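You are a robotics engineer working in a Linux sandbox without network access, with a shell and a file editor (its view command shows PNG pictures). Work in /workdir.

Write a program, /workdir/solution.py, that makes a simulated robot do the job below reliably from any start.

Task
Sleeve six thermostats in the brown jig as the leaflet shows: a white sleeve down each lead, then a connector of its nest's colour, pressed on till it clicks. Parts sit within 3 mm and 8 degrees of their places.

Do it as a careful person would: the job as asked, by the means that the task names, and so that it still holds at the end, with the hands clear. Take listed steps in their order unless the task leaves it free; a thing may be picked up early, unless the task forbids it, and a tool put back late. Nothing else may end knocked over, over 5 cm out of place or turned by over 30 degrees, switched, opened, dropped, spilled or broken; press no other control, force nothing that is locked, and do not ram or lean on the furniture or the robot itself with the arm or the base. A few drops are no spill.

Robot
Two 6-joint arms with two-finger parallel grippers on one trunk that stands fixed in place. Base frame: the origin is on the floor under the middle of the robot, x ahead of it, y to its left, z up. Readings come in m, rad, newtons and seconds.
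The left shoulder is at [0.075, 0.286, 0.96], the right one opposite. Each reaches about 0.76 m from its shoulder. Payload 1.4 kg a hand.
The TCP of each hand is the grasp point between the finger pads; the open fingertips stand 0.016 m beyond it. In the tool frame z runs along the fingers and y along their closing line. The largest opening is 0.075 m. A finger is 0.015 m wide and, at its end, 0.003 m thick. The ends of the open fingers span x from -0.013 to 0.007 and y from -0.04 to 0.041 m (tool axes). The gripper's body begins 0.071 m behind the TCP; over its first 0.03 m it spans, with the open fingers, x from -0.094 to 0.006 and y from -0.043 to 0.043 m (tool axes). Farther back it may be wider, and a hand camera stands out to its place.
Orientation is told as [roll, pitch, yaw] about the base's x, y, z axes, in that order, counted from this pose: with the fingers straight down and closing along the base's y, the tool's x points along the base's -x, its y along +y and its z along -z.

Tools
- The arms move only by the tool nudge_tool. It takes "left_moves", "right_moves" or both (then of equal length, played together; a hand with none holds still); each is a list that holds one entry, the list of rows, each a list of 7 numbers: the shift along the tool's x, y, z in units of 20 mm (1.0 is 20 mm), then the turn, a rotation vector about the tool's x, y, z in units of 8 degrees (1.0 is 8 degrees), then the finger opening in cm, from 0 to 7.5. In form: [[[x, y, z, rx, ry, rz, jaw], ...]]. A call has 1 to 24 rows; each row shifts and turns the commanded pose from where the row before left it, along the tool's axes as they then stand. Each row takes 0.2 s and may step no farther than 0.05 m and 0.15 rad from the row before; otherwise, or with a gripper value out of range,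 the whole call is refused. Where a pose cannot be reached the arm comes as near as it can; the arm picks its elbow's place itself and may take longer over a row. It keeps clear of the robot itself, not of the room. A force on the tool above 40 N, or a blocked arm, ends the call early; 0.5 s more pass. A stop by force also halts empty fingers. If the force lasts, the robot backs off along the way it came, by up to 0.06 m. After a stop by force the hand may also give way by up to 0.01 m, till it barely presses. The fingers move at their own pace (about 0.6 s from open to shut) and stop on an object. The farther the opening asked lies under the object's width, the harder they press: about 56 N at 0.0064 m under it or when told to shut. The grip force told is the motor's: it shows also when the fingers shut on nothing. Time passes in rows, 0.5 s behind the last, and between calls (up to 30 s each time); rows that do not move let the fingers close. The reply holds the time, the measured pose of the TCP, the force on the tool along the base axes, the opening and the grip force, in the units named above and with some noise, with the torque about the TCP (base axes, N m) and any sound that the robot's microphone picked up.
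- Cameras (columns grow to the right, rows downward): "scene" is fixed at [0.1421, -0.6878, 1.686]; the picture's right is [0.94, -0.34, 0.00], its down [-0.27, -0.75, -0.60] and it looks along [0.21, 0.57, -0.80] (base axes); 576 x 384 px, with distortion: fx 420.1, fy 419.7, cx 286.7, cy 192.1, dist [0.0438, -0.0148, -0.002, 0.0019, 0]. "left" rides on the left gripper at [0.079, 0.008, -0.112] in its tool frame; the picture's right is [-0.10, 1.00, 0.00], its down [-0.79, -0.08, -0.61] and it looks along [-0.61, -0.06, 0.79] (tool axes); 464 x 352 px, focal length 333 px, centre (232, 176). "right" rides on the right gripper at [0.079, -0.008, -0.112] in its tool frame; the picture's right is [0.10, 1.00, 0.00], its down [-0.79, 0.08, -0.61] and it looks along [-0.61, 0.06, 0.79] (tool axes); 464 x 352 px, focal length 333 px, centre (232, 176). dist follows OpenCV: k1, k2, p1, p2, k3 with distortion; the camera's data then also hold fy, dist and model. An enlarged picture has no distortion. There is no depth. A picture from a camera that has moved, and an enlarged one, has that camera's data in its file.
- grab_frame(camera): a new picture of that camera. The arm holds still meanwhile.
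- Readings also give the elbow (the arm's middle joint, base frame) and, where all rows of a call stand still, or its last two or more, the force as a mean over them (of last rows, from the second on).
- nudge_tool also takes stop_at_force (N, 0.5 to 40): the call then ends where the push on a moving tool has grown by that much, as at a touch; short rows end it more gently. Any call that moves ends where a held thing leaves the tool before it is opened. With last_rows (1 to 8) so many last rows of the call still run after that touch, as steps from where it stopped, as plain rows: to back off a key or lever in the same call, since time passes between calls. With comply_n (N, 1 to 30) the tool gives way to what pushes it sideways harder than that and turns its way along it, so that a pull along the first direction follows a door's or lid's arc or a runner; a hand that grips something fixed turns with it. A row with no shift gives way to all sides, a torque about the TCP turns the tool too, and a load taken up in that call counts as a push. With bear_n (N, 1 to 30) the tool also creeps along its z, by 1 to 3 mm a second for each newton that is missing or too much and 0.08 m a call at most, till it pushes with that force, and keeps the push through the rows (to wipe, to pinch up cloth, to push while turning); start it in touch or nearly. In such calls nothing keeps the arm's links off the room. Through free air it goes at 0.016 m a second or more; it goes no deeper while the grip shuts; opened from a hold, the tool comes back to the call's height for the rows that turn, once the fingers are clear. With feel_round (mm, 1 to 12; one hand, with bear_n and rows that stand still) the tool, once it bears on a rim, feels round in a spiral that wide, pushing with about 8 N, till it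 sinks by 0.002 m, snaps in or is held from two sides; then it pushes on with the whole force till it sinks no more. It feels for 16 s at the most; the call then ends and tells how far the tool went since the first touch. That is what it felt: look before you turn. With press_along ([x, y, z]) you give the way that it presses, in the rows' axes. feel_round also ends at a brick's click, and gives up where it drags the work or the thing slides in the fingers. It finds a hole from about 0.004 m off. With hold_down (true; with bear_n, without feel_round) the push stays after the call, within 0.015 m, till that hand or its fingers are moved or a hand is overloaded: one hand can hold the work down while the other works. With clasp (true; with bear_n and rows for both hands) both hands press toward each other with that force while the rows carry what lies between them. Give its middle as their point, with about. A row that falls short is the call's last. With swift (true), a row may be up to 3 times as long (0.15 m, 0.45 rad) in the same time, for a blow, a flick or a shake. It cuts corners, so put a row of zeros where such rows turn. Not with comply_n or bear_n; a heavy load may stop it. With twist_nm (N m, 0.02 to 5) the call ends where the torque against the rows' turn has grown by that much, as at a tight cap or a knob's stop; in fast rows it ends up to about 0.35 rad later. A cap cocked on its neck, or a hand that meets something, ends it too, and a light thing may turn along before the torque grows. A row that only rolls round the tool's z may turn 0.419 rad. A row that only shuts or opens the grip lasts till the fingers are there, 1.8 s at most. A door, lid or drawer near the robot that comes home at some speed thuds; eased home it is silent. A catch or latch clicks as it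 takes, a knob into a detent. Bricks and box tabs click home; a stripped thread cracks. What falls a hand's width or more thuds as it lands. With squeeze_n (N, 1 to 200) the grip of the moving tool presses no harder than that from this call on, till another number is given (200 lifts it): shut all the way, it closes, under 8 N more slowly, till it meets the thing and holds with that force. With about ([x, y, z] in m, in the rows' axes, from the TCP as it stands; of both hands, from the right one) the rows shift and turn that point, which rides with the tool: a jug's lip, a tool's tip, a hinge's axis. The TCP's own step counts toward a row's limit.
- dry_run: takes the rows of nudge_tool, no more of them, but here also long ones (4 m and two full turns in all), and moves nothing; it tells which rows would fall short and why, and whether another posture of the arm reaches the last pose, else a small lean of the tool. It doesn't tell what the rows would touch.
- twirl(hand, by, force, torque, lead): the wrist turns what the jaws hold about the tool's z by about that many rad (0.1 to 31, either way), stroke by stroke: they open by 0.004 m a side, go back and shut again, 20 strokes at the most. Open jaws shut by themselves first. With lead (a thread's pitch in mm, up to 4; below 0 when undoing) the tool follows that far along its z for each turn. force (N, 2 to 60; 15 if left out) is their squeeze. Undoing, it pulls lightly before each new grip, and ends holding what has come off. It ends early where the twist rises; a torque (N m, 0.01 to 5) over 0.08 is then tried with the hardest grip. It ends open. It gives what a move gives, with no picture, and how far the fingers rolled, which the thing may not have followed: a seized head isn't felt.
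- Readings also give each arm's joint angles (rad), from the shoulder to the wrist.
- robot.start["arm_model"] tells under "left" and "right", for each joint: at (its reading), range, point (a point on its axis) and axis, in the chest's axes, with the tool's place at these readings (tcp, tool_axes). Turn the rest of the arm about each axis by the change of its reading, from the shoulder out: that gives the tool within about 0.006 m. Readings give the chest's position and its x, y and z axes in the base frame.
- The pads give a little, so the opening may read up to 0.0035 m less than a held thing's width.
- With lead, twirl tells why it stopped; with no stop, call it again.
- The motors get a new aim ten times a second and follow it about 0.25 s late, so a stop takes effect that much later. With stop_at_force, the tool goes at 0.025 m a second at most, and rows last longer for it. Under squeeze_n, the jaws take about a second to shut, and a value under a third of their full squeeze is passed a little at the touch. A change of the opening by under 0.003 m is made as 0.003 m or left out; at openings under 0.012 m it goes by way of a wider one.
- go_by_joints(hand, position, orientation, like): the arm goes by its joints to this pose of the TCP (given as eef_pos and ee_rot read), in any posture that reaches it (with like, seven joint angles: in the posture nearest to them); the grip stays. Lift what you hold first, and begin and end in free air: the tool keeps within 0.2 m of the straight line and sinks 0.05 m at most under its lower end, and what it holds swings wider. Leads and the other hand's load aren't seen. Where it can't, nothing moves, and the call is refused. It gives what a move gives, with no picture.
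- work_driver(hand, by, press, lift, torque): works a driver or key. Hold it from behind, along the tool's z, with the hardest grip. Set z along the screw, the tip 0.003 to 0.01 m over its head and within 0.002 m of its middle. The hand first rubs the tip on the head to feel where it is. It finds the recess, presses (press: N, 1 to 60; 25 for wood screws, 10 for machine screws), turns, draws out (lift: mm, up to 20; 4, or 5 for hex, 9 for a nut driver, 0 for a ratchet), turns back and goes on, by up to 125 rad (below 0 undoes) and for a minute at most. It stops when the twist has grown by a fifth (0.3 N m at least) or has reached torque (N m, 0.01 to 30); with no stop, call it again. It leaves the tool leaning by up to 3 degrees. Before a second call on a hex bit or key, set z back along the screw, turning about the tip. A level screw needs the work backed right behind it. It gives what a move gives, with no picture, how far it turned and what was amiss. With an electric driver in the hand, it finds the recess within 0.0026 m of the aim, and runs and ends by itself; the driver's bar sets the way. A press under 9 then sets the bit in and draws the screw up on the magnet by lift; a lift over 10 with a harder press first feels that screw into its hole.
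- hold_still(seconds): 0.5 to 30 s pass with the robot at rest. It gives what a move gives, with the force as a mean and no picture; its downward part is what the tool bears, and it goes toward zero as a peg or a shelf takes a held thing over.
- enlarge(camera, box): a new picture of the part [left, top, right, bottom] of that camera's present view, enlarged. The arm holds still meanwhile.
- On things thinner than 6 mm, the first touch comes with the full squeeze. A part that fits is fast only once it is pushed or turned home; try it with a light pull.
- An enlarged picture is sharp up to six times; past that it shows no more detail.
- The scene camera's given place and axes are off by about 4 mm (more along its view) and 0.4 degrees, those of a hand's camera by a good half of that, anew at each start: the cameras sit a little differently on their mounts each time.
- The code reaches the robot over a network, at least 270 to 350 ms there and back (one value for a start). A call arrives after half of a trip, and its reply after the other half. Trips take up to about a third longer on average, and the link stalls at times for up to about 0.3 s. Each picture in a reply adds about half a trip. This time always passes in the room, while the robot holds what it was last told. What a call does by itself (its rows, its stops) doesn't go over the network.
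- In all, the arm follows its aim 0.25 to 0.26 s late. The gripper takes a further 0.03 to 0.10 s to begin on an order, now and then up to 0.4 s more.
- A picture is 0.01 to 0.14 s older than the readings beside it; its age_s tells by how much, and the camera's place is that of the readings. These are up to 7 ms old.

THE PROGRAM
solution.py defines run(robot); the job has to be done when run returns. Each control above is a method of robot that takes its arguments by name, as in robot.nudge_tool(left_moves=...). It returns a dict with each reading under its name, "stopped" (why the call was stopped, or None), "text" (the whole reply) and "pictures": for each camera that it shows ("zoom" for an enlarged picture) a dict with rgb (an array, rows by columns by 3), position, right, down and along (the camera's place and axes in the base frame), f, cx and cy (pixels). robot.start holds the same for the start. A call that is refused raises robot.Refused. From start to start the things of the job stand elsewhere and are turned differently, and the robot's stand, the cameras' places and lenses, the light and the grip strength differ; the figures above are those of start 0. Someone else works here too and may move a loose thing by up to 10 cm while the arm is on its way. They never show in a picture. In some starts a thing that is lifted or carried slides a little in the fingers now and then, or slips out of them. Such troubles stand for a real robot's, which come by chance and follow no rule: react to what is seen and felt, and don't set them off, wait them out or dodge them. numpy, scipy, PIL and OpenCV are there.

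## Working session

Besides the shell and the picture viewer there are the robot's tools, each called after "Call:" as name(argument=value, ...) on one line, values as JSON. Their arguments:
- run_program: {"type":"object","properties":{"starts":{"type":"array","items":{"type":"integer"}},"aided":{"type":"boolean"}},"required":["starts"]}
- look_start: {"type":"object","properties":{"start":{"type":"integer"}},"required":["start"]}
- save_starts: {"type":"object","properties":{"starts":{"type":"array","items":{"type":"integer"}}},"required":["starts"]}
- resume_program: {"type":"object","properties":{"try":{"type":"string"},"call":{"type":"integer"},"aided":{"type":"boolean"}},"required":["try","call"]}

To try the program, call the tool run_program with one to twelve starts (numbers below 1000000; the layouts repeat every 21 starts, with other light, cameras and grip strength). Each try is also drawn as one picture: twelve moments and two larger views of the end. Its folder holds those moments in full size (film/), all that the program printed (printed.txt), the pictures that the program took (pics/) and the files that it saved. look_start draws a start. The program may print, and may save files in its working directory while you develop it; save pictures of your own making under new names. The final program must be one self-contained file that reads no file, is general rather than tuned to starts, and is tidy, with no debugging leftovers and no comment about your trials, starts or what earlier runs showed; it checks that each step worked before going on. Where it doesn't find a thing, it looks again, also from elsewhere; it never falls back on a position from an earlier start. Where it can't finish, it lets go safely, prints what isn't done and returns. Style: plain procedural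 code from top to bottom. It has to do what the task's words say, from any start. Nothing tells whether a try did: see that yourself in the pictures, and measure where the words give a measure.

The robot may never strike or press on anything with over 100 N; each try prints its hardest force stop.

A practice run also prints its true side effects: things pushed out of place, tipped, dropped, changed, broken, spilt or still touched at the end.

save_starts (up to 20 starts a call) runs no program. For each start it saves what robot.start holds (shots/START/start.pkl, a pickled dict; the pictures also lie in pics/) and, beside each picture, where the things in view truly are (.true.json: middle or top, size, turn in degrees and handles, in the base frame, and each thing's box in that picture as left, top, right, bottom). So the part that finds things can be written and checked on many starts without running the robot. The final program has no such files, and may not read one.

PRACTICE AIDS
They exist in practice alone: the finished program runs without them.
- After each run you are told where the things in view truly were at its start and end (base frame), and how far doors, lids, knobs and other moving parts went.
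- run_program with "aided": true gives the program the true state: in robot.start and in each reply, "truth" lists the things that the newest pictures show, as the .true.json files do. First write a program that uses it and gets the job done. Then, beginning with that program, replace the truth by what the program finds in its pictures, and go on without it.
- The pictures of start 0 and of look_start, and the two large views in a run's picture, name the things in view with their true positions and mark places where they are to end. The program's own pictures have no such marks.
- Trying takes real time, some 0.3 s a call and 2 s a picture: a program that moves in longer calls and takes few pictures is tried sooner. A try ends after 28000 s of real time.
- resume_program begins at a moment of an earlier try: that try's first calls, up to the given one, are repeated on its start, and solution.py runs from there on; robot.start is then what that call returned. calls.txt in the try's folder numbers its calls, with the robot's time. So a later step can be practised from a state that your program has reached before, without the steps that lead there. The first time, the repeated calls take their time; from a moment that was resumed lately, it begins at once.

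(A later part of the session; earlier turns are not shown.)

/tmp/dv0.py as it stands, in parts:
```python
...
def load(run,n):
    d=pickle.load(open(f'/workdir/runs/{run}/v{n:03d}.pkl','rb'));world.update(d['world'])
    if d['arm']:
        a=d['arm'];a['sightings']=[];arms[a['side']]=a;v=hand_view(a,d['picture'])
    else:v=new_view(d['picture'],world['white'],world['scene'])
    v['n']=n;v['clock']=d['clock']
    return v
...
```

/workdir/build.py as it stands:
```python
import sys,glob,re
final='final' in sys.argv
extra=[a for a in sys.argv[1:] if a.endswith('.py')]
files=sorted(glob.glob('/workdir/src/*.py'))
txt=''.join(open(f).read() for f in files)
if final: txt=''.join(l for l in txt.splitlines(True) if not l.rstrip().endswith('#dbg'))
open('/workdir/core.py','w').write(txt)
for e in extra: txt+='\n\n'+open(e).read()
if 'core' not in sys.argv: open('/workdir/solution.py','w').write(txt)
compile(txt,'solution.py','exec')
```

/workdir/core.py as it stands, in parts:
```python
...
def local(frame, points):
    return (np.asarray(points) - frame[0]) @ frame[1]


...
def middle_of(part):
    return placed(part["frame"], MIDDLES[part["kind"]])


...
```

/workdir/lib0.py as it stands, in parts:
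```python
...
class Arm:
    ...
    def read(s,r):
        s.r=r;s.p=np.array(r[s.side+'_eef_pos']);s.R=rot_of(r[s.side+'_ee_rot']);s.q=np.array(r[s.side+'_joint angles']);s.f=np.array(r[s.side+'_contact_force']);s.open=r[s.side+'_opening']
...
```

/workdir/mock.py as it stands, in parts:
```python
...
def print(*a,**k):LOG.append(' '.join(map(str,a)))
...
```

```bash
cd /workdir && cat src/62_survey.py | cut -c1-220
```

```text
# ---------------------------------------------------------------- finding the parts

# The job lies within this part of the jig's frame; to the left of NEIGHBOUR another job's things begin.
WORK_AREA = np.array([(-0.325, -0.53), (0.39, 0.5)])
NEIGHBOUR = 0.43
# The axes of a connector or a sleeve that lies along x, and of a thermostat that does.
LYING = turn([0, 90 * DEG, 0])
FALLEN = LYING @ yawed(90 * DEG)


def loose(*kinds):
    return [part for part in world["parts"] if part["kind"] in kinds and not part.get("held") and "nest" not in part]


def forget(part):
    world["parts"] = [other for other in world["parts"] if other is not part]
    world["forgotten"].append(part)


def take_in(part):
    """Add a part to the known ones. If it was known at this place before, what went wrong with it then is kept."""
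    for old in world["forgotten"]:
        if old["kind"] == part["kind"] and norm(middle_of(old) - middle_of(part)) < 15 * MM and stands(old) == stands(part):
            part.update({key: old[key] for key in ("fails", "hitches", "tried", "sights") if key in old})
    world["parts"].append(part)


def in_work_area(point):
    inside = local(world["jig"], point)[..., :2]
    return np.all((inside > WORK_AREA[0]) & (inside < WORK_AREA[1]), -1)


def behind_something(eye, point):
    """Whether the line of sight to a point passes through the leaflet or the robot's stand."""
    line = point + np.linspace(0.01, 1, 150)[:, None] * (eye - point)
    return any(box_gap(line, *box).min() < 3 * MM for box in world["screens"])


def resting_place(view, pixel, height):
    """Where a thing is that shows at this pixel and is so high over what it lies on."""
    for level in (HOLDER_TOP, JIG_TOP):
        point = on_level(view, pixel, level + height)
        if support_under(point) == level:
            return point
    return on_level(view, pixel, TABLE + height)


def resting_parts(view, pixel, colour):
    """All the ways in which a part of this colour may rest so that its middle shows at the pixel."""
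    yaws = yawed(np.arange(0, 360, 15) * DEG)
    ways = [("connector", CONNECTOR_RADIUS, axes) for axes in yaws[:12] @ LYING] + [("connector", 10 * MM, np.eye(3))]
    if colour == "yellow":
        ways += [("thermostat", 7 * MM, axes) for axes in yaws[:12]]
    return [dict(kind=kind, colour=colour, frame=(resting_place(view, pixel, height) - axes @ MIDDLES[kind], axes))
            for kind, height, axes in ways]


def lead_shows(view, part):
    low, high = (placed(part["frame"], height * UP) for height in (14 * MM, 80 * MM))
    return find_rod(view, low, high, LEAD_RADIUS, 3 * MM, 3 * MM)[2]


def explain(view, pixel, colour, extent):
    """The parts that make up a patch of colour of about this extent, roughly."""
    guesses = resting_parts(view, pixel, colour)
    patch = cut_patch(view, guesses[0], extent + 8 * MM, 1500)
    if patch is None or patch["level"] < 0.2:
        return []
    weights, found = patch["weights"].copy(), []
    stamps = [paint(patch, guess["kind"], guess["frame"]).astype(np.float32) for guess in guesses]
    anchor = np.clip(project(patch, middle_of(guesses[0])).round(), 0, np.array(weights.shape[::-1]) - 1).astype(int)
    while len(found) < 3 and np.sum(patch["image"] * weights > 0.5) > (90 if found else 30) * (patch["scale"] * MM) ** 2:
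        evidence, options = ((2 * patch["image"] - 1) * weights).astype(np.float32), {}
        for guess, stamp in zip(guesses, stamps):
            gain = cv2.filter2D(evidence, -1, stamp, anchor=tuple(anchor.tolist()), borderType=cv2.BORDER_CONSTANT)
            if guess["kind"] == "connector" and stands(guess):
                gain -= 0.1 * stamp.sum()
            if gain.max() > options.get(guess["kind"], dict(gain=-np.inf))["gain"]:
                shift = np.array(np.unravel_index(gain.argmax(), gain.shape)[::-1]) - anchor
                height = middle_of(guess)[2] - support_under(middle_of(guess))
                middle = resting_place(patch, project(patch, middle_of(guess)) + shift, height)
                frame = (guess["frame"][0] + middle - middle_of(guess), guess["frame"][1])
                options[guess["kind"]] = dict(guess, frame=frame, gain=gain.max(), match=gain.max() / stamp.sum())
        part = options["connector"]
        if colour == "yellow":
            # Brass is a much duller yellow than the connectors' plastic; a thermostat is also larger and has a lead.
            tone = np.percentile(patch["strength"][patch["image"] * weights > 0.25], 90)
            size = np.clip(options["thermostat"]["gain"] / max(part["gain"], 1), 0.5, 1.5)
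            lead = lead_shows(view, options["thermostat"])
            if tone - 0.5 * size - 0.15 * (lead > 0.75) < 0.26:
                part = dict(options["thermostat"], lead=lead)
        if part["match"] < 0.3:
            break
        found.append(part)
        cover = paint(patch, part["kind"], part["frame"])
        weights *= cv2.dilate(cover, np.ones((3, 3), np.uint8), iterations=int(1.5 * MM * patch["scale"]) + 1) < 0.3
    return [part for part in found if local(world["jig"], middle_of(part))[1] < NEIGHBOUR or part.get("lead", 0) > 0.6]


def off_settled_parts(view, colour):
    """Weights that leave out the parts of this colour that are fitted, and the brass of fallen thermostats."""
    free = view["free"].copy()
    for part in world["parts"]:
        if part.get("colour") == colour and not part.get("held") and ("nest" in part or not shows_colour(part)):
            half = (7, 7, 15) if part["kind"] == "connector" else (18, 18, 12)
            blank_out(free, view, placed(part["frame"], MIDDLES[part["kind"]] + block(*((-x, x) for x in half))))
    return free


def parts_in(view, colours=COLOURS):
    """The loose thermostats and connectors that a picture shows."""
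    found = []
    for colour in colours:
        free = off_settled_parts(view, colour)
        mask = view[colour] * off_dots(dict(view, free=free), colour) > 0.5
        labels, count = ndimage.label(ndimage.binary_dilation(mask, iterations=2))
        for label in range(1, count + 1):
            pixels = np.argwhere((labels == label) & mask)[:, ::-1]
            point = resting_place(view, pixels.mean(0), 6 * MM)
            scale = pixels_per_metre(view, point)
            if (len(pixels) < 10 or not 40 < len(pixels) / (scale * MM) ** 2 < 900 or not in_work_area(point)
                    or not in_picture(view, pixels).all() or behind_something(view["pose"][0], point)
                    or unit(view["pose"][0] - point)[2] < 0.4):
                continue
            alone = dict(view, free=free * ((labels == label) | (labels == 0)) * np.maximum(off_steps(view, point), mask))
            found += explain(alone, pixels.mean(0), colour, norm(pixels - pixels.mean(0)).max() / scale)
    return found


def behind_an_arm(view, point):
    balls = np.vstack([balls_of(arm, tool_pose(arm), arm["opening"]) for arm in arms.values() if arm is not view["arm"]])
    return blocked(view["pose"][0], point, balls + [0, 0, 0, 0.02]).any()


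def in_plain_view(view, part):
    middle = middle_of(part)
    wide, near = (project(view, middle + grid([-size, 0, size], [-size, 0, size])) for size in (22 * MM, 8 * MM))
    free = off_dots(dict(view, free=off_settled_parts(view, part["colour"])), part["colour"])
    return (in_picture(view, wide).all() and sample(view["free"], wide).min() > 0.5 and sample(free, near).min() > 0.5
            and not hidden(view["pose"][0], middle, [part]).any() and not behind_an_arm(view, middle)
            and pixels_per_metre(view, middle) > 650 and unit(view["pose"][0] - middle)[2] > 0.5)


def looks_bare(view, part):
    """Whether there is neither the colour of a part where it should be, nor anything that glints."""
    spots = project(view, middle_of(part) + grid(*[np.linspace(-10, 10, 15) * MM] * 2))
    around = project(view, middle_of(part) + edge_ring((0, 0, 0), 25 * MM, 30)[:, 0])
    glint = sample(view["grey"], spots) > 1.5 * np.median(sample(view["grey"], around)) + 10
    return np.mean(glint | (sample(view[part["colour"]], spots) > 0.5)) < 0.06


def update_parts(view):
    """Bring what is known of the loose parts in line with a picture."""
    found = parts_in(view)
    known = [part for part in loose(*KINDS) if shows_colour(part)]
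    pairs = [(norm(flat(middle_of(old) - middle_of(new))), i, j) for i, old in enumerate(known) for j, new in enumerate(found)
             if old["colour"] == new["colour"]]
    olds, news = set(range(len(known))), set(range(len(found)))
    for distance, i, j in sorted(pairs):
        if i in olds and j in news and distance < 20 * MM:
            olds.remove(i)
            news.remove(j)
            old, detail = known[i], pixels_per_metre(view, middle_of(known[i]))
            if detail > old["detail"] or (distance > 8 * MM and view["arm"] and in_plain_view(view, old)):
                old.update(found[j], detail=detail, examined=None)
    for i in olds:
        if in_plain_view(view, known[i]) and looks_bare(view, known[i]):
            log("gone", known[i]["kind"], known[i]["colour"], middle_of(known[i]) * 1000) #dbg
            forget(known[i])
    for j in news:
        take_in(dict(found[j], detail=pixels_per_metre(view, middle_of(found[j]))))


def survey():
    """Look over the whole bench with the scene camera, piece by piece. Returns the pictures."""
    for arm in arms.values():
        park(arm)
    whole = camera_of(None)
    places = placed(world["jig"], grid(*(np.arange(low, high, 0.03) for low, high in WORK_AREA.T), TABLE - JIG_TOP)).reshape(-1, 3)
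    pixels = project(whole, places)
    open_ = in_picture(whole, pixels, 8) & [not behind_something(whole["pose"][0], place) for place in places]
    covers = np.all(abs(pixels[:, None] - pixels) < np.array(whole["rgb"].shape[1::-1]) / 6 - 12, -1)
    views = []
    while (covers & open_).sum(1).max() > 3:
        best = (covers & open_).sum(1).argmax()
        views.append(look(None, places[best], 3))
        update_parts(views[-1])
        open_ &= ~covers[best]
    return views


def best_eye(target, spare=(), unlike=(), elevation=70 * DEG):
    """The arm that gets a view of a place best."""
    return min(arms.values(), key=lambda arm: (view_for(arm, target, spare, unlike, elevation=elevation) or [99])[0]
               + 4 * norm(target - arm["base"]))


def go_and_look(arm, target, spare=(), unlike=(), margin=0.015, elevation=70 * DEG):
    """Bring a hand's camera over a place and take in what it shows. Returns the picture."""
    arm["jaw"], barred = max(arm["jaw"], 0.03), []
    while True:
        choice = len(barred) < 3 and view_for(arm, target, spare, [*unlike, *barred], margin, elevation)
        if not choice:
            raise Trouble("the %s hand cannot look there" % arm["side"])
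        if attempt(travel, arm, *choice[1]):
            break
        barred.append(unit(target - camera_pose(arm, choice[1])[0]))
    view = look(arm)
    if locate_camera(view, 2 * DEG if len(arm["sightings"]) > 1 else 4 * DEG if arm["sightings"] else 7 * DEG):
        note_dots(view)
    if arm["sightings"]:
        update_parts(view)
    return view


def reversed_frame(part):
    foot, axes = part["frame"]
    if part["kind"] == "thermostat":
        return foot, axes @ yawed(np.pi)
    return 2 * middle_of(part) - foot, axes @ turn([0, np.pi, 0])


def pin_shows(view, frame):
    """How much the place of a connector's pin stands out from what lies beside it (0 to 1)."""
    line = placed(frame, np.linspace(22, 24.5, 6)[:, None] * MM * UP)
    side = across_view(view, line[0], frame[1][:, 2])
    left, middle, right = (np.log(sample(view["rgb"], project(view, line[:, None] + np.array(offsets)[:, None] * MM * side)) + 15)
                           for offsets in ((-4, -3.5, -3), (-1, 0, 1), (3, 3.5, 4)))
    return ramp(np.minimum(norm(middle - left), norm(middle - right)).mean(), 0.1, 0.7)


def fit_either_way(views, part, ways, reach=3 * MM):
    """Fit a part both ways round. Returns the better frame, how well it fits, and by how much it is better."""
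    fits = [fit_part(views, part, ways, reach)]
    fits.append(fit_part(views, dict(part, frame=reversed_frame(dict(part, frame=fits[0][0]))), ways, 2 * MM))
    scores = [quality + (part["kind"] == "connector") * 0.15 * np.mean([pin_shows(view, frame) for view in views])
              for frame, quality in fits]
    log("  either", [view["n"] for view in views], part["kind"], np.array([f[1] for f in fits]), np.array(scores)) #dbg
    return *fits[int(scores[1] > scores[0])], abs(scores[1] - scores[0])


def doubt_part(part, complaint):
    """Give up on a look at a part; the second time in a row, give up on its being there."""
    part["unseen"] = part.get("unseen", 0) + 1
    if part["unseen"] > 1:
        forget(part)
    raise Trouble("a %s %s" % (part["kind"], complaint))


def sights_to_avoid(part):
    return part.get("sights", [])[-2:] if part.get("fails", 0) + part.get("hitches", 0) > 1 else []


def note_sight(part, view):
    part["sights"] = part.get("sights", []) + [unit(middle_of(part) - view["pose"][0])]


def by_the_jig(part):
    return box_gap(middle_of(part), *world["supports"][0])


def close_up(arm, part, unlike):
    """An enlarged picture of a loose part from above, and the part as it roughly shows there."""
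    note_sight(part, go_and_look(arm, middle_of(part), [part], unlike))
    if not any(part is other for other in world["parts"]):
        raise Trouble("a %s is no longer where it was" % part["kind"])
    view = look_closely(arm, middle_of(part), 0.1)
    if by_the_jig(part) < 15 * MM:
        locate_camera(view, 1 * DEG)
    found = [other for other in parts_in(view, [part["colour"]]) if norm(middle_of(other) - middle_of(part)) < 25 * MM]
    if not found:
        doubt_part(part, "does not show where it should")
    return view, min(found, key=lambda other: norm(middle_of(other) - middle_of(part)))


def near_a_step(point):
    return any(box_gap(point, frame, low, np.add(high, 0.1 * UP)) < 15 * MM for frame, low, high in world["supports"])


def examine(arm, part):
    """Find exactly how a loose thermostat or connector lies."""
    view, rough = close_up(arm, part, sights_to_avoid(part))
    views, ways = [view], ON_LEVEL
    sights = [unit(middle_of(rough) - view["pose"][0])]
    if rough["kind"] == "connector" and not stands(rough) and near_a_step(middle_of(rough)):
        second, other = close_up(arm, part, sights)
        sights.append(unit(middle_of(other) - second["pose"][0]))
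        squares = [np.eye(3) - np.outer(sight, sight) for sight in sights]
        middle = np.linalg.solve(sum(squares), squares[0] @ view["pose"][0] + squares[1] @ second["pose"][0])
        on_bench = on_level(view, project(view, middle_of(rough)), TABLE + CONNECTOR_RADIUS)
        if support_under(middle) == JIG_TOP and (middle[2] > TABLE + 9 * MM or box_gap(on_bench, *world["supports"][0]) < -3 * MM):
            views, middle[2] = [view, second], max(middle[2], NEST_FLOOR + CONNECTOR_RADIUS)
            ways = freedom(5 * MM * np.eye(3), 0.2 * rough["frame"][1].T[:2])
        else:
            level = HOLDER_TOP if middle[2] > TABLE + 15 * MM else TABLE
            middle = on_level(view, project(view, middle_of(rough)), level + CONNECTOR_RADIUS)
        rough["frame"] = (rough["frame"][0] + middle - middle_of(rough), rough["frame"][1])
    frame, quality, _ = fit_either_way([unhidden(one, part) for one in views], rough, ways)
    part.update(kind=rough["kind"], frame=frame, detail=pixels_per_metre(view, frame[0]))
    log("examined", part["kind"], part["colour"], middle_of(part) * 1000, heading(frame[1][:, 0 if stands(part) else 2]) / DEG, frame[1][2, 2], quality) #dbg
    if quality < 0.55:
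        doubt_part(part, "could not be made out")
    part.update(unseen=0, examined=arm["side"])


def sleeve_in(hole):
    return dict(kind="sleeve", hole=hole, frame=(placed(world["holder"], hole - HOLE_DEPTH * UP), world["holder"][1]))


def recount_sleeves():
    """Look from three sides whether a sleeve has dropped back into one of the holder's empty holes."""
    middle = placed(world["holder"], HOLDER_SLEEVES.mean(0) + 20 * MM * UP)
    sights, shows = [], []
    for _ in range(3):
        arm = best_eye(middle, loose("sleeve"), sights, 55 * DEG)
        sights.append(unit(middle - go_and_look(arm, middle, loose("sleeve"), sights, elevation=55 * DEG)["pose"][0]))
        view = look_closely(arm, middle, 0.2)
        shows.append([find_rod(view, *placed(world["holder"], hole + np.outer((5, 45), MM * UP)), SLEEVE_RADIUS, 4 * MM, 2 * MM)[2]
                      for hole in HOLDER_SLEEVES])
    log("recount", np.array(shows).ravel()) #dbg
    for hole, qualities in zip(HOLDER_SLEEVES, np.transpose(shows)):
        known = any(norm(middle_of(part) - middle_of(sleeve_in(hole))) < 15 * MM for part in loose("sleeve"))
        if not known and np.sum(qualities > 0.7) > 1 and qualities[qualities > 0].min() > 0.55:
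            take_in(sleeve_in(hole))


def examine_holder(arm, sleeve):
    """Find the holder anew as this hand's camera has it, and with it the sleeves that stand in it."""
    holder = world["holder"]
    go_and_look(arm, holder[0], loose("sleeve"), sights_to_avoid(sleeve))
    view = look_closely(arm, holder[0], 0.24)
    note_sight(sleeve, view)
    x, share = fit_level(view, HOLDER_EDGES, np.r_[holder[0][:2], heading(holder[1][:, 0])], HOLDER_TOP, (16, 8, 4, 2, 2))
    log("holder", view["n"], (x[:2] - holder[0][:2]) / MM, share) #dbg
    if share > 0.4:
        holder = level_frame(x, HOLDER_TOP)
    for part in loose("sleeve"):
        if "hole" in part:
            part["frame"] = (placed(holder, part["hole"] - HOLE_DEPTH * UP), holder[1])
    sleeve["examined"] = arm["side"]
```

```bash
cd /workdir && awk '$1+0<700' runs/050_start5027/log.txt | grep -v "lower" | cut -c1-170 | sed -n 1,150p; cat ms.py
```

```text
   3.8 mount right [-1.57  0.77  7.14] [-0.01  0.09  0.01 -0.09]
  12.9 mount left [0.98 0.3  2.67] [ 0.06  0.71 -0.06 -0.69]
  17.5 jig [ 484.8  -202.78 5499.66] 0.98 [1.   0.61 1.   0.9  0.97 0.99]
  17.5 holder [  29.9 -257.5    6. ] 0.85
  17.5 leaflet [174.75 -93.92 -14.  ] 0.43
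  32.9 true up right 17 True (np.int64(271), np.int64(286))
  39.8 true up right 18 True (np.int64(227), np.int64(245))
  49.9 true up right 19 True (np.int64(304), np.int64(304))
  63.5 true up left 20 True (np.int64(334), np.int64(352))
  67.1 gone connector blue [ 522.19 -134.5   764.  ]
  67.1 true up left 21 True (np.int64(341), np.int64(356))
  71.5 true up left 22 True (np.int64(336), np.int64(355))
  78.0 CHECKPOINT thermostat
  78.0 SEARCH connector
 221.3 TROUBLE: a connector does not show where it should
A step failed: a connector does not show where it should
 237.4 TROUBLE: a connector does not show where it should
A step failed: a connector does not show where it should
 245.7 gone connector blue [ 312.28 -308.55  764.5 ]
 245.7   either [63] connector [0.95 0.92] [1.1  0.94]
 245.7 examined connector blue [ 330.98 -288.68  744.5 ] 110.06 0.0 0.95
 255.1   either [65] connector [0.9  0.96] [0.9  1.11]
 255.1 examined connector red [ 531.77 -228.35  744.5 ] -143.03 -0.0 0.96
 259.4   either [67] connector [0.91 0.97] [0.91 1.12]
 259.4 examined connector red [ 532.5  -228.38  744.5 ] -143.04 -0.0 0.97
 259.4 TAKE connector red right cost 0.54 pitch -0.0 grip [12.  -0.  15.5] 20.0
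 259.4   hover 5.0
 268.5   either [68] connector [0.9  0.84] [1.05 0.84]
 268.5   line up 68 [ 0.02 -1.29 -0.54] 0.9
 277.9   touch [-0.75 -0.66  1.95]
 282.8 shut connector 8.1
 285.3   held 69 [-1.71  1.82 -0.06] 0.86
 285.3 ASIDE connector [ 358.93 -179.87  747.5 ]
 315.9   either [71] connector [0.94 0.98] [0.94 1.13]
 315.9 examined connector yellow [ 418.58 -352.26  744.5 ] -143.2 -0.0 0.98
 320.0   either [73] connector [0.94 0.97] [0.94 1.12]
 320.0 examined connector yellow [ 418.72 -352.36  744.5 ] -143.17 -0.0 0.97
 320.0 TAKE connector yellow right cost 0.6 pitch 7.5 grip [12.78  0.   17.2 ] 20.0
 320.0   hover 5.0
 331.8   either [74] connector [0.84 0.77] [0.93 0.8 ]
 331.8   line up 74 [ 0.71 -0.12  0.36] 0.84
 342.4   touch [-0.85 -0.75  1.8 ]
 347.4 shut connector 7.9
 349.8   held 75 [ 2.28 -2.99 -0.01] 0.81
 349.8 ASIDE connector [ 265.61 -200.27  747.5 ]
 377.8   either [77] connector [0.96 0.89] [1.11 0.89]
 377.8 examined connector yellow [ 587.59 -221.43  744.5 ] 9.61 0.0 0.96
 381.7   either [79] connector [0.96 0.89] [1.11 0.89]
 381.7 examined connector yellow [ 587.52 -221.62  744.5 ] 10.0 0.0 0.96
 381.7 TAKE connector yellow right cost 0.86 pitch 22.5 grip [-13.46  -0.    10.53] 20.0
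 381.7   hover 5.0
 389.9   either [80] connector [0.96 0.88] [1.11 0.93]
 389.9   line up 80 [ 0.37 -1.52  0.01] 0.96
 403.0   touch [-0.2  -0.05  0.25]
 405.5 shut connector 7.9
 408.0   held 81 [-0.27 -0.18 -0.41] 0.91
 408.0 ASIDE connector [485.97 -52.35 747.5 ]
 442.9   either [83] thermostat [0.93 0.83] [0.93 0.83]
 442.9 examined thermostat yellow [ 494.95 -295.18  747.  ] 16.31 1.0 0.93
 442.9 TAKE thermostat yellow right cost 0.25 pitch 17.5 grip [ 0.  0. 35.] 22.4
 442.9   hover 0.0
 453.2   either [84] thermostat [0.92 0.82] [0.92 0.82]
 453.2   line up 84 [0.15 1.71 1.65] 0.92
 459.7 shut thermostat 0.9
 462.1   held 85 [0.06 0.15 0.14] 0.92
 462.1 FIT thermostat 4 0.45 17.53
 479.4   thermostat [86, 87] [0.91 1.84 1.57] [-0.45 -0.31  0.54] 0.85
 486.7   thermostat [88, 89] [-0.07 -0.19 -0.43] [0.1  0.06 0.18] 0.88
 499.3   thermostat [90, 91] [-0.07 -0.22  0.47] [-0.18 -0.12  0.42] 0.87
 499.3 seated? [0.58 0.28 2.4 ] [-0.29 -0.17  0.74]
 509.0   lean 93 -0.18 0.9
 509.0   verify thermostat 93 [ 0.86 -0.29  0.  ] 0.37 0.93 None
 509.0 VERIFIED thermostat 4 [np.True_]
 534.9 TROUBLE: a connector does not show where it should
A step failed: a connector does not show where it should
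 551.3 gone thermostat yellow [488.32  50.17 747.  ]
 551.3 TROUBLE: a connector does not show where it should
A step failed: a connector does not show where it should
 551.3 SEARCH thermostat
 581.9 gone thermostat yellow [488.48  50.32 747.  ]
 581.9 TROUBLE: a connector does not show where it should
A step failed: a connector does not show where it should
 581.9 SEARCH thermostat
 615.5 gone thermostat yellow [488.4   50.21 747.  ]
 615.5 TROUBLE: a connector does not show where it should
A step failed: a connector does not show where it should
 615.5 SEARCH thermostat
 646.1 gone thermostat yellow [488.36  50.31 747.  ]
 646.1 TROUBLE: a connector does not show where it should
A step failed: a connector does not show where it should
 646.1 SEARCH thermostat
 671.0   either [151] thermostat [0.91 0.79] [0.91 0.79]
 671.0 examined thermostat yellow [662.81 -99.65 747.  ] 120.08 1.0 0.91
 671.0 TAKE thermostat yellow right cost 4.52 pitch 40.0 grip [ 0.  0. 47.] 22.4
 671.0   hover 0.0
 679.5   either [152] thermostat [0.88 0.68] [0.88 0.68]
 679.5   line up 152 [0.36 0.58 0.5 ] 0.88
 682.1 shut thermostat 0.9
 684.5   held 153 [ 0.58 -0.18  1.06] 0.88
 684.5 FIT thermostat 5 2.32 40.59
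A step failed: a connector does not show where it should
A step failed: a connector does not show where it should
A step failed: a connector does not show where it should
Not done: nest 1: connector missing; nest 2: thermostat missing; nest 2: sleeve missing; nest 2: connector missing
# ms.py cols scale run:n run:a-b ...
import sys
exec(open('/workdir/dv.py').read())
cols=int(sys.argv[1]);sc=float(sys.argv[2]);ims=[]
for w in sys.argv[3:]:
    if ':' in w:r,w=w.split(':');r=r.replace('_','_start')
    a,b=(w.split('-')+[w])[:2]
    for k in range(int(a),int(b)+1):
        v=load(r,k);ims.append(draw(v,scale=sc*464/v['rgb'].shape[1],flip=bool(v['arm']),gain=float(np.clip(110/np.percentile(v['grey'],70),1,2)),text='%s %d %s t=%.0f'%(r[-2:],k,v['arm']['side'] if v['arm'] else 'scene',v['clock'])))
sheet(ims,cols)
```

```bash
cd /workdir && python3 build.py core && python3 ms.py 4 1.0 050_5027:94-101 050_5027:57-60 && cat > t50.py <<'EOF'
exec(open('/workdir/core.py').read())
np.set_printoptions(linewidth=250,suppress=True,precision=1)
import sys
for f in sys.argv[1:]:
    w,a=pickle.load(open(f,'rb'));print(f)
    for k in('parts','forgotten'):
      for p in w[k]:
        if 'nest' not in p and p['kind']!='sleeve':print(k,p['kind'],p.get('colour'),middle_of(p)*1000,'jig',local(w['jig'],middle_of(p))*1000,{q:p[q] for q in('fails','hitches','unseen','moves','harmless','examined') if q in p})
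EOF
python3 t50.py runs/050_start5027/{thermostat,sleeve,end}.pkl
```

```text
runs/050_start5027/thermostat.pkl
parts connector yellow [ 419.3 -353.3  744.5] jig [  59.8 -152.8   -9.5] {'examined': None}
parts thermostat yellow [ 495.5 -296.2  747. ] jig [ 73.5 -58.6  -7. ] {}
parts connector blue [ 408.7 -475.8  744.5] jig [ 138.8 -247.1   -9.5] {'examined': None}
parts connector blue [ 329.  -290.8  744.5] jig [ -48.3 -172.3   -9.5] {'examined': None}
parts connector red [ 515.2 -137.9  758.5] jig [-24.2  67.5   4.5] {}
parts thermostat yellow [397.1 -86.7 747. ] jig [-144.    20.3   -7. ] {}
parts thermostat yellow [488.3  50.2 747. ] jig [-176.   181.7   -7. ] {'examined': None}
parts connector yellow [ 588.9 -221.5  744.5] jig [87.  60.2 -9.5] {}
parts thermostat yellow [665.7 -99.  747. ] jig [ 54.9 201.2  -7. ] {}
parts thermostat yellow [710.5 -37.1 747. ] jig [ 43.  276.7  -7. ] {}
parts connector red [ 534.  -227.9  744.5] jig [52.6 17.  -9.5] {}
parts thermostat yellow [734.8  38.4 747. ] jig [  6.9 347.3  -7. ] {}
forgotten connector blue [ 522.2 -134.5  764. ] jig [-21.7  74.8  10. ] {}
runs/050_start5027/sleeve.pkl
parts connector yellow [ 259.1 -212.5  744.5] jig [-153.  -166.2   -9.5] {'hitches': 2, 'unseen': 0, 'moves': 1, 'harmless': True, 'examined': None}
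parts connector blue [ 411.6 -471.6  744.5] jig [ 137.9 -242.1   -9.5] {'hitches': 1, 'harmless': True, 'examined': None}
parts connector blue [ 331.  -288.7  744.5] jig [ -48.3 -169.4   -9.5] {'hitches': 1, 'unseen': 0, 'harmless': True, 'examined': 'right'}
parts connector yellow [484.1 -45.4 744.5] jig [-111.6  111.    -9.5] {'hitches': 2, 'unseen': 0, 'moves': 1, 'harmless': True, 'examined': None}
parts connector red [ 353.2 -172.3  744.5] jig [-114.7  -71.2   -9.5] {'hitches': 2, 'unseen': 0, 'moves': 1, 'harmless': True, 'examined': None}
parts thermostat yellow [734.8  38.4 747. ] jig [  6.9 347.3  -7. ] {}
parts connector red [ 515.2 -138.6  758.5] jig [-23.8  66.9   4.5] {'hitches': 23, 'unseen': 1, 'harmless': False}
forgotten connector blue [ 522.2 -134.5  764. ] jig [-21.7  74.8  10. ] {}
forgotten connector red [ 515.2 -137.9  758.5] jig [-24.2  67.5   4.5] {'hitches': 2, 'unseen': 2, 'harmless': False}
forgotten connector blue [ 312.3 -308.5  764.5] jig [ -47.6 -196.7   10.5] {}
forgotten thermostat yellow [488.3  50.2 747. ] jig [-176.   181.7   -7. ] {'examined': None}
forgotten connector red [ 514.9 -139.6  758.5] jig [-23.3  66.    4.5] {'hitches': 4, 'unseen': 2, 'harmless': False, 'examined': None}
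forgotten thermostat yellow [488.5  50.3 747. ] jig [-176.   181.9   -7. ] {'examined': None}
forgotten thermostat yellow [488.4  50.2 747. ] jig [-176.   181.8   -7. ] {'examined': None}
forgotten connector red [ 515.1 -138.5  758.5] jig [-23.9  66.9   4.5] {'hitches': 6, 'unseen': 2, 'harmless': False}
forgotten thermostat yellow [488.4  50.3 747. ] jig [-176.1  181.8   -7. ] {'examined': None}
runs/050_start5027/end.pkl
parts connector blue [ 411.6 -471.6  744.5] jig [ 137.9 -242.1   -9.5] {'hitches': 1, 'harmless': True, 'examined': None}
parts thermostat yellow [734.8  38.4 747. ] jig [  6.9 347.3  -7. ] {}
parts connector red [ 515.1 -138.6  758.5] jig [-23.9  66.9   4.5] {'fails': 3, 'hitches': 23}
forgotten connector blue [ 522.2 -134.5  764. ] jig [-21.7  74.8  10. ] {}
forgotten connector red [ 515.2 -137.9  758.5] jig [-24.2  67.5   4.5] {'hitches': 2, 'unseen': 2, 'harmless': False}
forgotten connector blue [ 312.3 -308.5  764.5] jig [ -47.6 -196.7   10.5] {}
forgotten thermostat yellow [488.3  50.2 747. ] jig [-176.   181.7   -7. ] {'examined': None}
forgotten connector red [ 514.9 -139.6  758.5] jig [-23.3  66.    4.5] {'hitches': 4, 'unseen': 2, 'harmless': False, 'examined': None}
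forgotten thermostat yellow [488.5  50.3 747. ] jig [-176.   181.9   -7. ] {'examined': None}
forgotten thermostat yellow [488.4  50.2 747. ] jig [-176.   181.8   -7. ] {'examined': None}
forgotten connector red [ 515.1 -138.5  758.5] jig [-23.9  66.9   4.5] {'hitches': 6, 'unseen': 2, 'harmless': False}
forgotten thermostat yellow [488.4  50.3 747. ] jig [-176.1  181.8   -7. ] {'examined': None}
forgotten connector red [ 515.2 -138.6  758.5] jig [-23.8  66.9   4.5] {'fails': 1, 'hitches': 23, 'unseen': 2, 'harmless': False}
forgotten connector blue [ 395.3 -449.2  764.5] jig [ 110.5 -237.7   10.5] {}
forgotten connector red [ 515.1 -138.6  758.5] jig [-23.9  66.9   4.5] {'fails': 3, 'hitches': 23, 'unseen': 2}
```

View /workdir/pics/a.png

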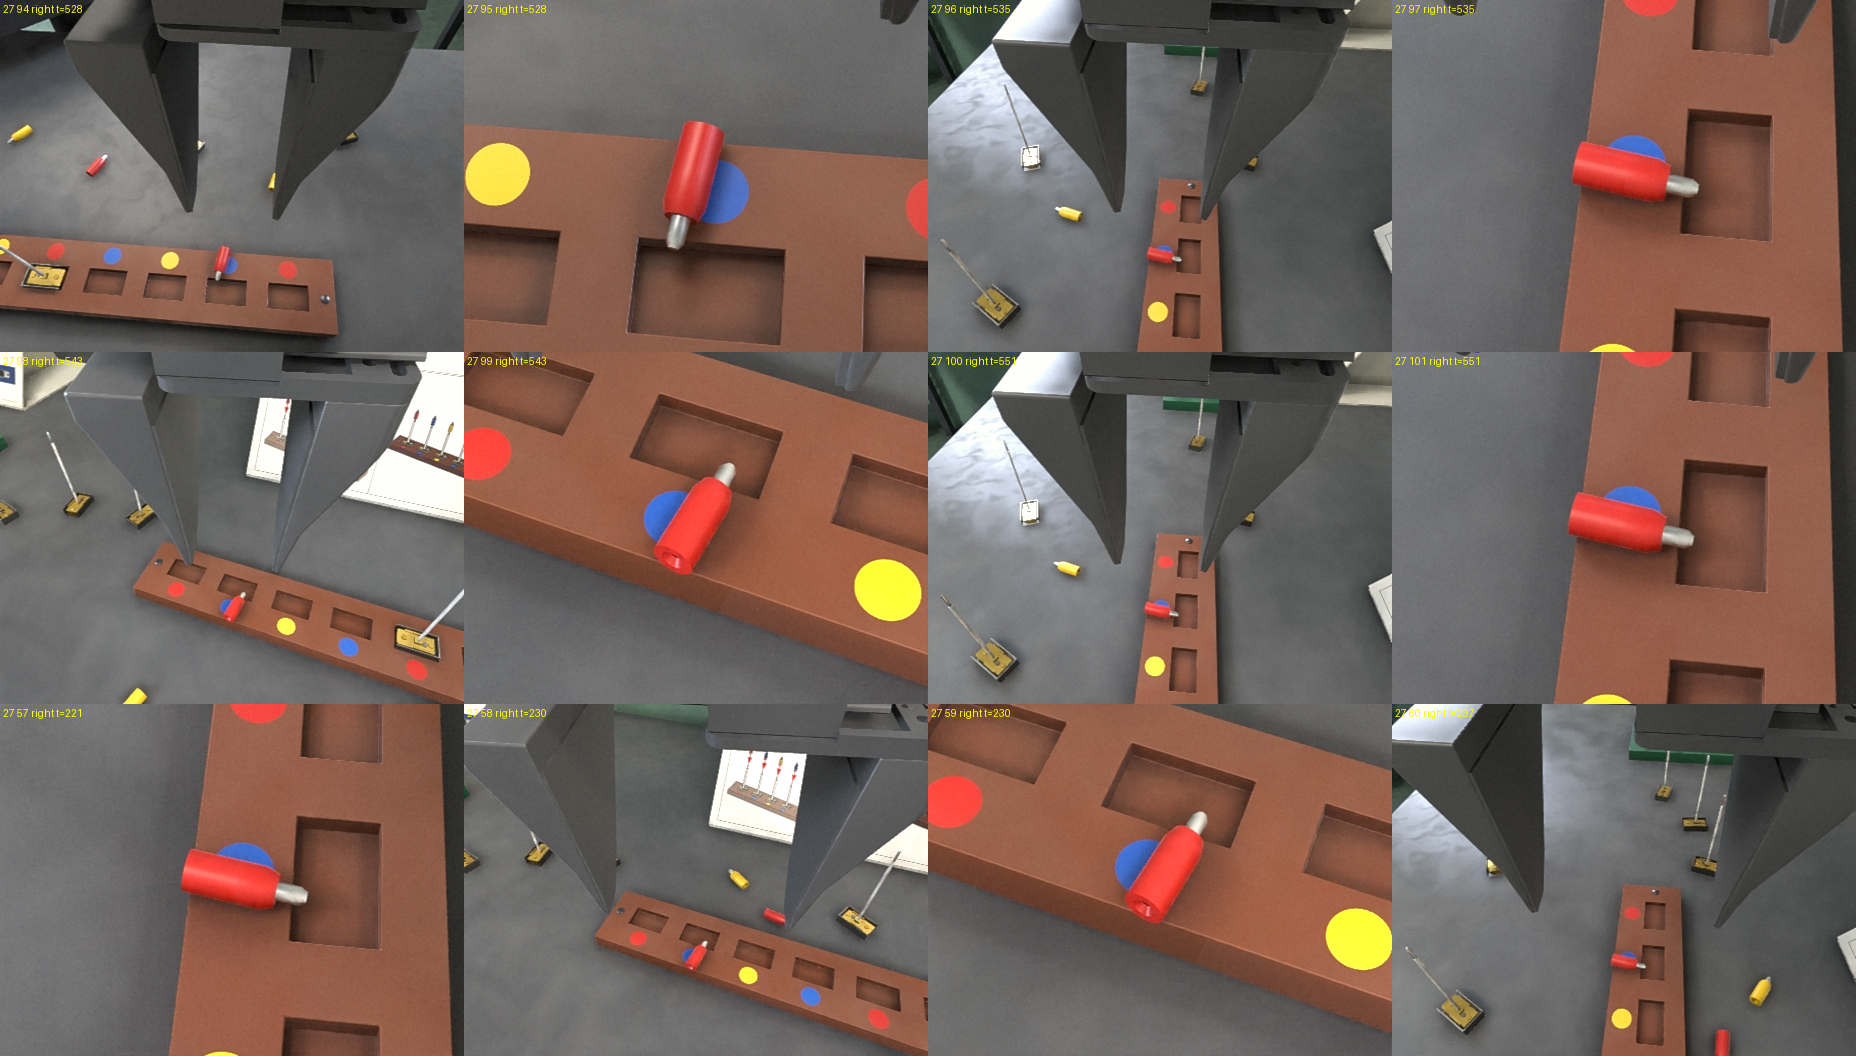

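```bash
cd /workdir && cat src/50_bench.py | cut -c1-200; cat dv.py
```

```text
# ---------------------------------------------------------------- the jig, the holder and the leaflet

# The jig's frame lies in its top, amid the nests; y runs along the row, the coloured dots lie at -x.
DOTS = np.array([(-21 * MM, y, 0) for y in NEST_Y])
JIG_EDGES = np.vstack([edge_box((-32 * MM, 24 * MM), (-156 * MM, 156 * MM), 0, (8, 50))]
                      + [edge_box((-9.6 * MM, 9.6 * MM), (y - 15.6 * MM, y + 15.6 * MM), 0, (5, 7)) for y in NEST_Y]
                      + [edge_ring(middle, 7 * MM, 16) for middle in DOTS])
HOLDER_EDGES = np.vstack([edge_box((-84 * MM, 84 * MM), (-62 * MM, 62 * MM), 0, (24, 18))]
                         + [edge_ring(middle, 5.3 * MM, 12) for middle in HOLDER_HOLES])
LEAFLET_SIZE, LEAFLET_LEAN = (0.421, 0.304), 29.5 * DEG


def grid(xs, ys, z=0.0):
    return np.stack(np.broadcast_arrays(np.asarray(xs)[:, None], np.asarray(ys)[None], z), -1)


def level_frame(x, height):
    return np.array([x[0], x[1], height]), yawed(x[2])


def jig_score(view, pixels_of):
    """How well the picture shows the jig where pixels_of puts the points of the jig's frame."""
    def mean(name, points):
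        return sample(view[name] * view["free"], pixels_of(points.reshape(-1, 3))).mean(-1)

    ys = np.linspace(-150, 150, 26) * MM
    score = mean("brown", grid(np.array([-8, 12, 20]) * MM, ys))
    score = score - mean("brown", grid(np.array([-44, 36]) * MM, ys))
    score = score - 0.3 * mean("brown", grid(np.array([-20, 0, 20]) * MM, np.array([-172, 172]) * MM))
    for middle, colour in zip(DOTS, world["colours"]):
        spot = middle + grid(np.array([-3, 3]) * MM, np.array([-3, 3]) * MM)
        score = score + (mean(colour, spot) if colour else sum(mean(name, spot) for name in COLOURS)) / 4
    return score


def find_jig(view):
    """Place and heading of the jig, sought all over the bench in front of the robot, or None."""
    xs, ys = np.arange(0.1, 0.9, 0.004), np.arange(-0.8, 0.8, 0.004)
    brown = sample(view["brown"] * view["free"], project(view, grid(xs, ys, JIG_TOP)))
    square = grid(np.arange(-50, 51) * 0.004, np.arange(-50, 51) * 0.004)
    guesses = []
    for angle in np.arange(0, 180, 3) * DEG:
        across, along = np.abs(square @ yawed(angle))[..., :2].transpose(2, 0, 1)
        inside = (across < 0.028) & (along < 0.156)
        around = (across < 0.05) & (along < 0.19) & ~inside
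        match = cv2.filter2D(brown, -1, (inside / inside.sum() - around / around.sum()).astype(np.float32),
                             borderType=cv2.BORDER_CONSTANT)
        i, j = np.unravel_index(match.argmax(), match.shape)
        guesses.append((match[i, j], xs[i], ys[j], angle))
    quality, x, y, angle = max(guesses)
    if quality < 0.25:
        return None
    near = np.array([(*(np.array([x, y, 0]) + yawed(a) @ [u, v, 0])[:2], a) for a in angle + np.array([-2, 0, 2, 178, 180, 182]) * DEG
                     for u in np.arange(-12, 13, 3) * MM for v in np.arange(-72, 73, 3) * MM])
    origins = np.c_[near[:, :2], np.full(len(near), JIG_TOP)]
    score = jig_score(view, lambda points: project(view, origins[:, None] + points @ yawed(near[:, 2]).transpose(0, 2, 1)))
    return near[score.argmax()] if score.max() > 0.9 else None


def fit_level(view, edges, x, height, reaches):
    x, _, miss = fit_edges(view, lambda y: project(view, placed(level_frame(y, height), edges)), x,
                           (0.01, 0.01, 0.05), reaches)
    return x, np.mean(miss < 1.2)


def note_dots(view):
    """Add what a picture shows of the jig's dots to what is known of their colours."""
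    spots = project(view, placed(world["jig"], DOTS[:, None] + edge_ring((0, 0, 0), 5 * MM, 12)[:, 0]))
    world["dots"] += np.array([sample(view[name] * view["free"], spots).mean(1) for name in COLOURS]).T
    world["colours"] = [COLOURS[shares.argmax()] if shares.max() > 0.3 else None for shares in world["dots"]]


def find_holder(view):
    """Place and heading of the holder, found by its six white sleeves, or None."""
    size = 2 * int(8 * MM * pixels_per_metre(view, world["jig"][0])) + 3
    pale = cv2.GaussianBlur(view["rgb"].min(2), (0, 0), 0.8)
    ridge = cv2.dilate(ramp(cv2.morphologyEx(pale, cv2.MORPH_TOPHAT, np.ones((size, size), np.uint8)), 25, 80),
                       np.ones((3, 3), np.uint8))
    xs, ys = np.arange(-0.2, 0.25, 0.002), np.arange(-0.55, 0.55, 0.002)
    feet = placed(world["jig"], grid(xs, ys, HOLDER_TOP - JIG_TOP))
    standing = np.mean([sample(ridge, project(view, feet + h * UP)) for h in np.arange(4, 50, 5) * MM], 0)
    standing -= 0.5 * np.mean([sample(ridge, project(view, feet + h * UP)) for h in np.array([-12, -7, 57, 62]) * MM], 0)
    match = np.mean([ndimage.shift(standing, -offset[:2] / 0.002, order=1) for offset in HOLDER_SLEEVES], 0)
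    if match.max() < 0.45:
        return None
    return np.r_[feet[np.unravel_index(match.argmax(), match.shape)][:2], heading(world["jig"][1][:, 0])]


def leaflet_edges(inset):
    """The rim of the leaflet, in a level frame amid its lower edge."""
    width, height = LEAFLET_SIZE[0] / 2 - inset, (inset, LEAFLET_SIZE[1] - inset)
    return edge_box(height, (-width, width), 0, (20, 20)) @ turn([0, LEAFLET_LEAN - 90 * DEG, 0]).T


def find_leaflet(view):
    """Place and heading of the leaflet that stands behind the jig, or None."""
    bench = np.median(sample(view["grey"], project(view, placed(world["jig"], edge_box((-0.06, 0.06), (-0.1, 0.2), -0.014, (9, 9))))))
    paper = cv2.GaussianBlur(ramp(view["rgb"].min(2) / bench, 1.4, 1.9), (0, 0), 1)
    x, y, angle = combinations(np.arange(0.08, 0.35, 0.01), np.arange(-0.3, 0.31, 0.015), np.arange(-24, 25, 4) * DEG)
    origins = placed(world["jig"], np.c_[x, y, np.full(len(x), TABLE - JIG_TOP)])
    axes = world["jig"][1] @ yawed(angle)
    inner, outer = (project(view, origins[:, None] + leaflet_edges(inset)[:, 0] @ axes.transpose(0, 2, 1)) for inset in (0.01, -0.01))
    score = ((sample(paper, inner) - sample(paper, outer)) * in_picture(view, outer)).mean(1)
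    best = score.argmax()
    if score[best] < 0.25:
        return None
    return fit_level(view, leaflet_edges(0), np.r_[origins[best, :2], heading(axes[best, :, 0])], TABLE, (5, 3, 2))[0]


def moved_camera(view, x):
    return dict(view, pose=(view["pose"][0] + x[:3], turn(x[3:]) @ view["pose"][1]))


def locate_camera(view, doubt=1.5 * DEG):
    """Correct a hand picture's camera pose by the jig in it. Tells whether that worked."""
    pixels = view["f"] * doubt
    reach = np.arange(-1, 1.01, min(0.25, view["f"] / 110 / pixels)) * pixels
    shifts = grid(reach, reach)[..., :2].reshape(-1, 1, 2)
    guesses = []
    for roll in np.arange(-(doubt // (2 * DEG)), doubt // (2 * DEG) + 1) * 2 * DEG:
        rolled = moved_camera(view, np.r_[0, 0, 0, roll * view["pose"][1][:, 2]])
        score = jig_score(view, lambda points: project(rolled, placed(world["jig"], points)) + shifts)
        score -= 0.02 * norm(shifts[:, 0]) / pixels
        swing = np.cross(rays(rolled, view["centre"] + shifts[score.argmax(), 0]), rolled["pose"][1][:, 2])
        guesses.append((score.max(), roll, turn_of(turn(swing) @ turn(roll * view["pose"][1][:, 2]))))
    score, _, spin = max(guesses)
    x = np.r_[0, 0, 0, spin if score > 0.3 else np.zeros(3)]
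    edges = placed(world["jig"], JIG_EDGES)
    edges = edges[in_picture(view, project(moved_camera(view, x), edges[:, 0]), -20)]
    if len(edges) < 40:
        return False
    scale = view["f"] / 333
    x, information, miss = fit_edges(view, lambda y: project(moved_camera(view, y), edges), x, np.r_[[0.01] * 3, [doubt] * 3],
                                     (8 * scale, 5 * scale, 3 * scale, 2 + scale / 2, 2))
    hits = np.sum(miss < 0.8 + 0.2 * scale)
    view["fit"] = (hits, np.sum(~np.isnan(miss)), x) #dbg
    if hits < 40 or hits < 0.5 * np.sum(~np.isnan(miss)):
        return False
    view["pose"], view["located"] = moved_camera(view, x)["pose"], True
    learn_errors(view["arm"], view["reading"], tool_of(view["arm"], view["pose"], view["arm"]["shift"]), information)
    return True


def calibrate_camera(arm):
    """Find how the camera sits on its mount, from the open fingertips against the light wall."""
    view = look(arm, tool_pose(arm)[0], 1.7)
    tool = true_pose(arm, view["reading"])
    tips = placed(tool, [(6 * MM, s * (arm["opening"] / 2 + 1.2 * MM), 15.7 * MM) for s in (-1, 1)])
    grey = cv2.GaussianBlur(view["grey"], (0, 0), 0.7)
    seen = []
    for u, v in project(view, tips).astype(int):
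        left, top = max(u - 36, 0), max(v - 40, 0)
        patch = cv2.resize(grey[top:v + 50, left:u + 36], None, fx=4, fy=4, interpolation=cv2.INTER_CUBIC)
        wall, finger = np.median(patch[:40]), np.percentile(patch, 5)
        labels = ndimage.label(patch < (wall + finger) / 2)[0]
        rows, columns = np.nonzero(labels == np.bincount(labels[-1], minlength=2)[1:].argmax() + 1)
        if wall < 1.6 * finger + 15 or len(rows) < 2000 or rows.min() < 8:
            return False
        end = rows < rows.min() + 10
        seen.append((np.array([columns[end].mean(), rows.min() - 0.5]) - 1.5) / 4 + (left, top))
    shift = np.zeros(3)
    for _ in range(3):
        miss, slopes = jacobian(lambda x: (project(view, tips - tool[1] @ x) - seen).ravel(), shift)
        shift -= np.linalg.lstsq(slopes, miss, rcond=None)[0]
    log("mount", arm["side"], shift / MM, miss) #dbg
    if norm(shift) > 9 * MM or norm(miss) > 4:
        return False
    arm["shift"] = arm["shift"] + shift
    return True
exec(open('/workdir/core.py').read())
from PIL import Image,ImageDraw
np.set_printoptions(linewidth=250,suppress=True,precision=2)
def load(run,n):
    d=pickle.load(open(f'/workdir/runs/{run}/v{n:03d}.pkl','rb'));world.update(d['world'])
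    if d['arm']:
        a=d['arm'];a['sightings']=[];arms[a['side']]=a;v=hand_view(a,d['picture'])
    else:v=new_view(d['picture'],world['white'],world['scene'])
    v['n']=n;v['clock']=d['clock']
    return v
def draw(v,pts=(),lines=(),scale=2,flip=False,gain=1.0,text=None):
    im=Image.fromarray(np.clip(v['rgb']*gain,0,255).astype(np.uint8));im=im.resize((int(im.width*scale),int(im.height*scale)),Image.BICUBIC);d=ImageDraw.Draw(im)
    for P,c in pts:
        P=np.asarray(P);px=project(v,P) if P.shape[-1]==3 else P
        for u,w in (px.reshape(-1,2)+0.5)*scale-0.5:d.ellipse([u-1.2,w-1.2,u+1.2,w+1.2],fill=c)
    for P,c in lines:
        P=np.asarray(P);px=project(v,P) if P.shape[-1]==3 else P
        d.line([tuple(q) for q in (px+0.5)*scale-0.5],fill=c)
    if flip:im=im.rotate(180)
    ImageDraw.Draw(im).text((3,3),str(text if text is not None else v.get('n','')),fill=(255,255,0))
    return im
def sheet(ims,cols=2,out='/workdir/pics/a.png'):
    w=max(i.width for i in ims);h=max(i.height for i in ims);W=Image.new('RGB',(w*min(cols,len(ims)),h*-(-len(ims)//cols)))
    for k,i in enumerate(ims):W.paste(i,(k%cols*w,k//cols*h))
    W.save(out)
```

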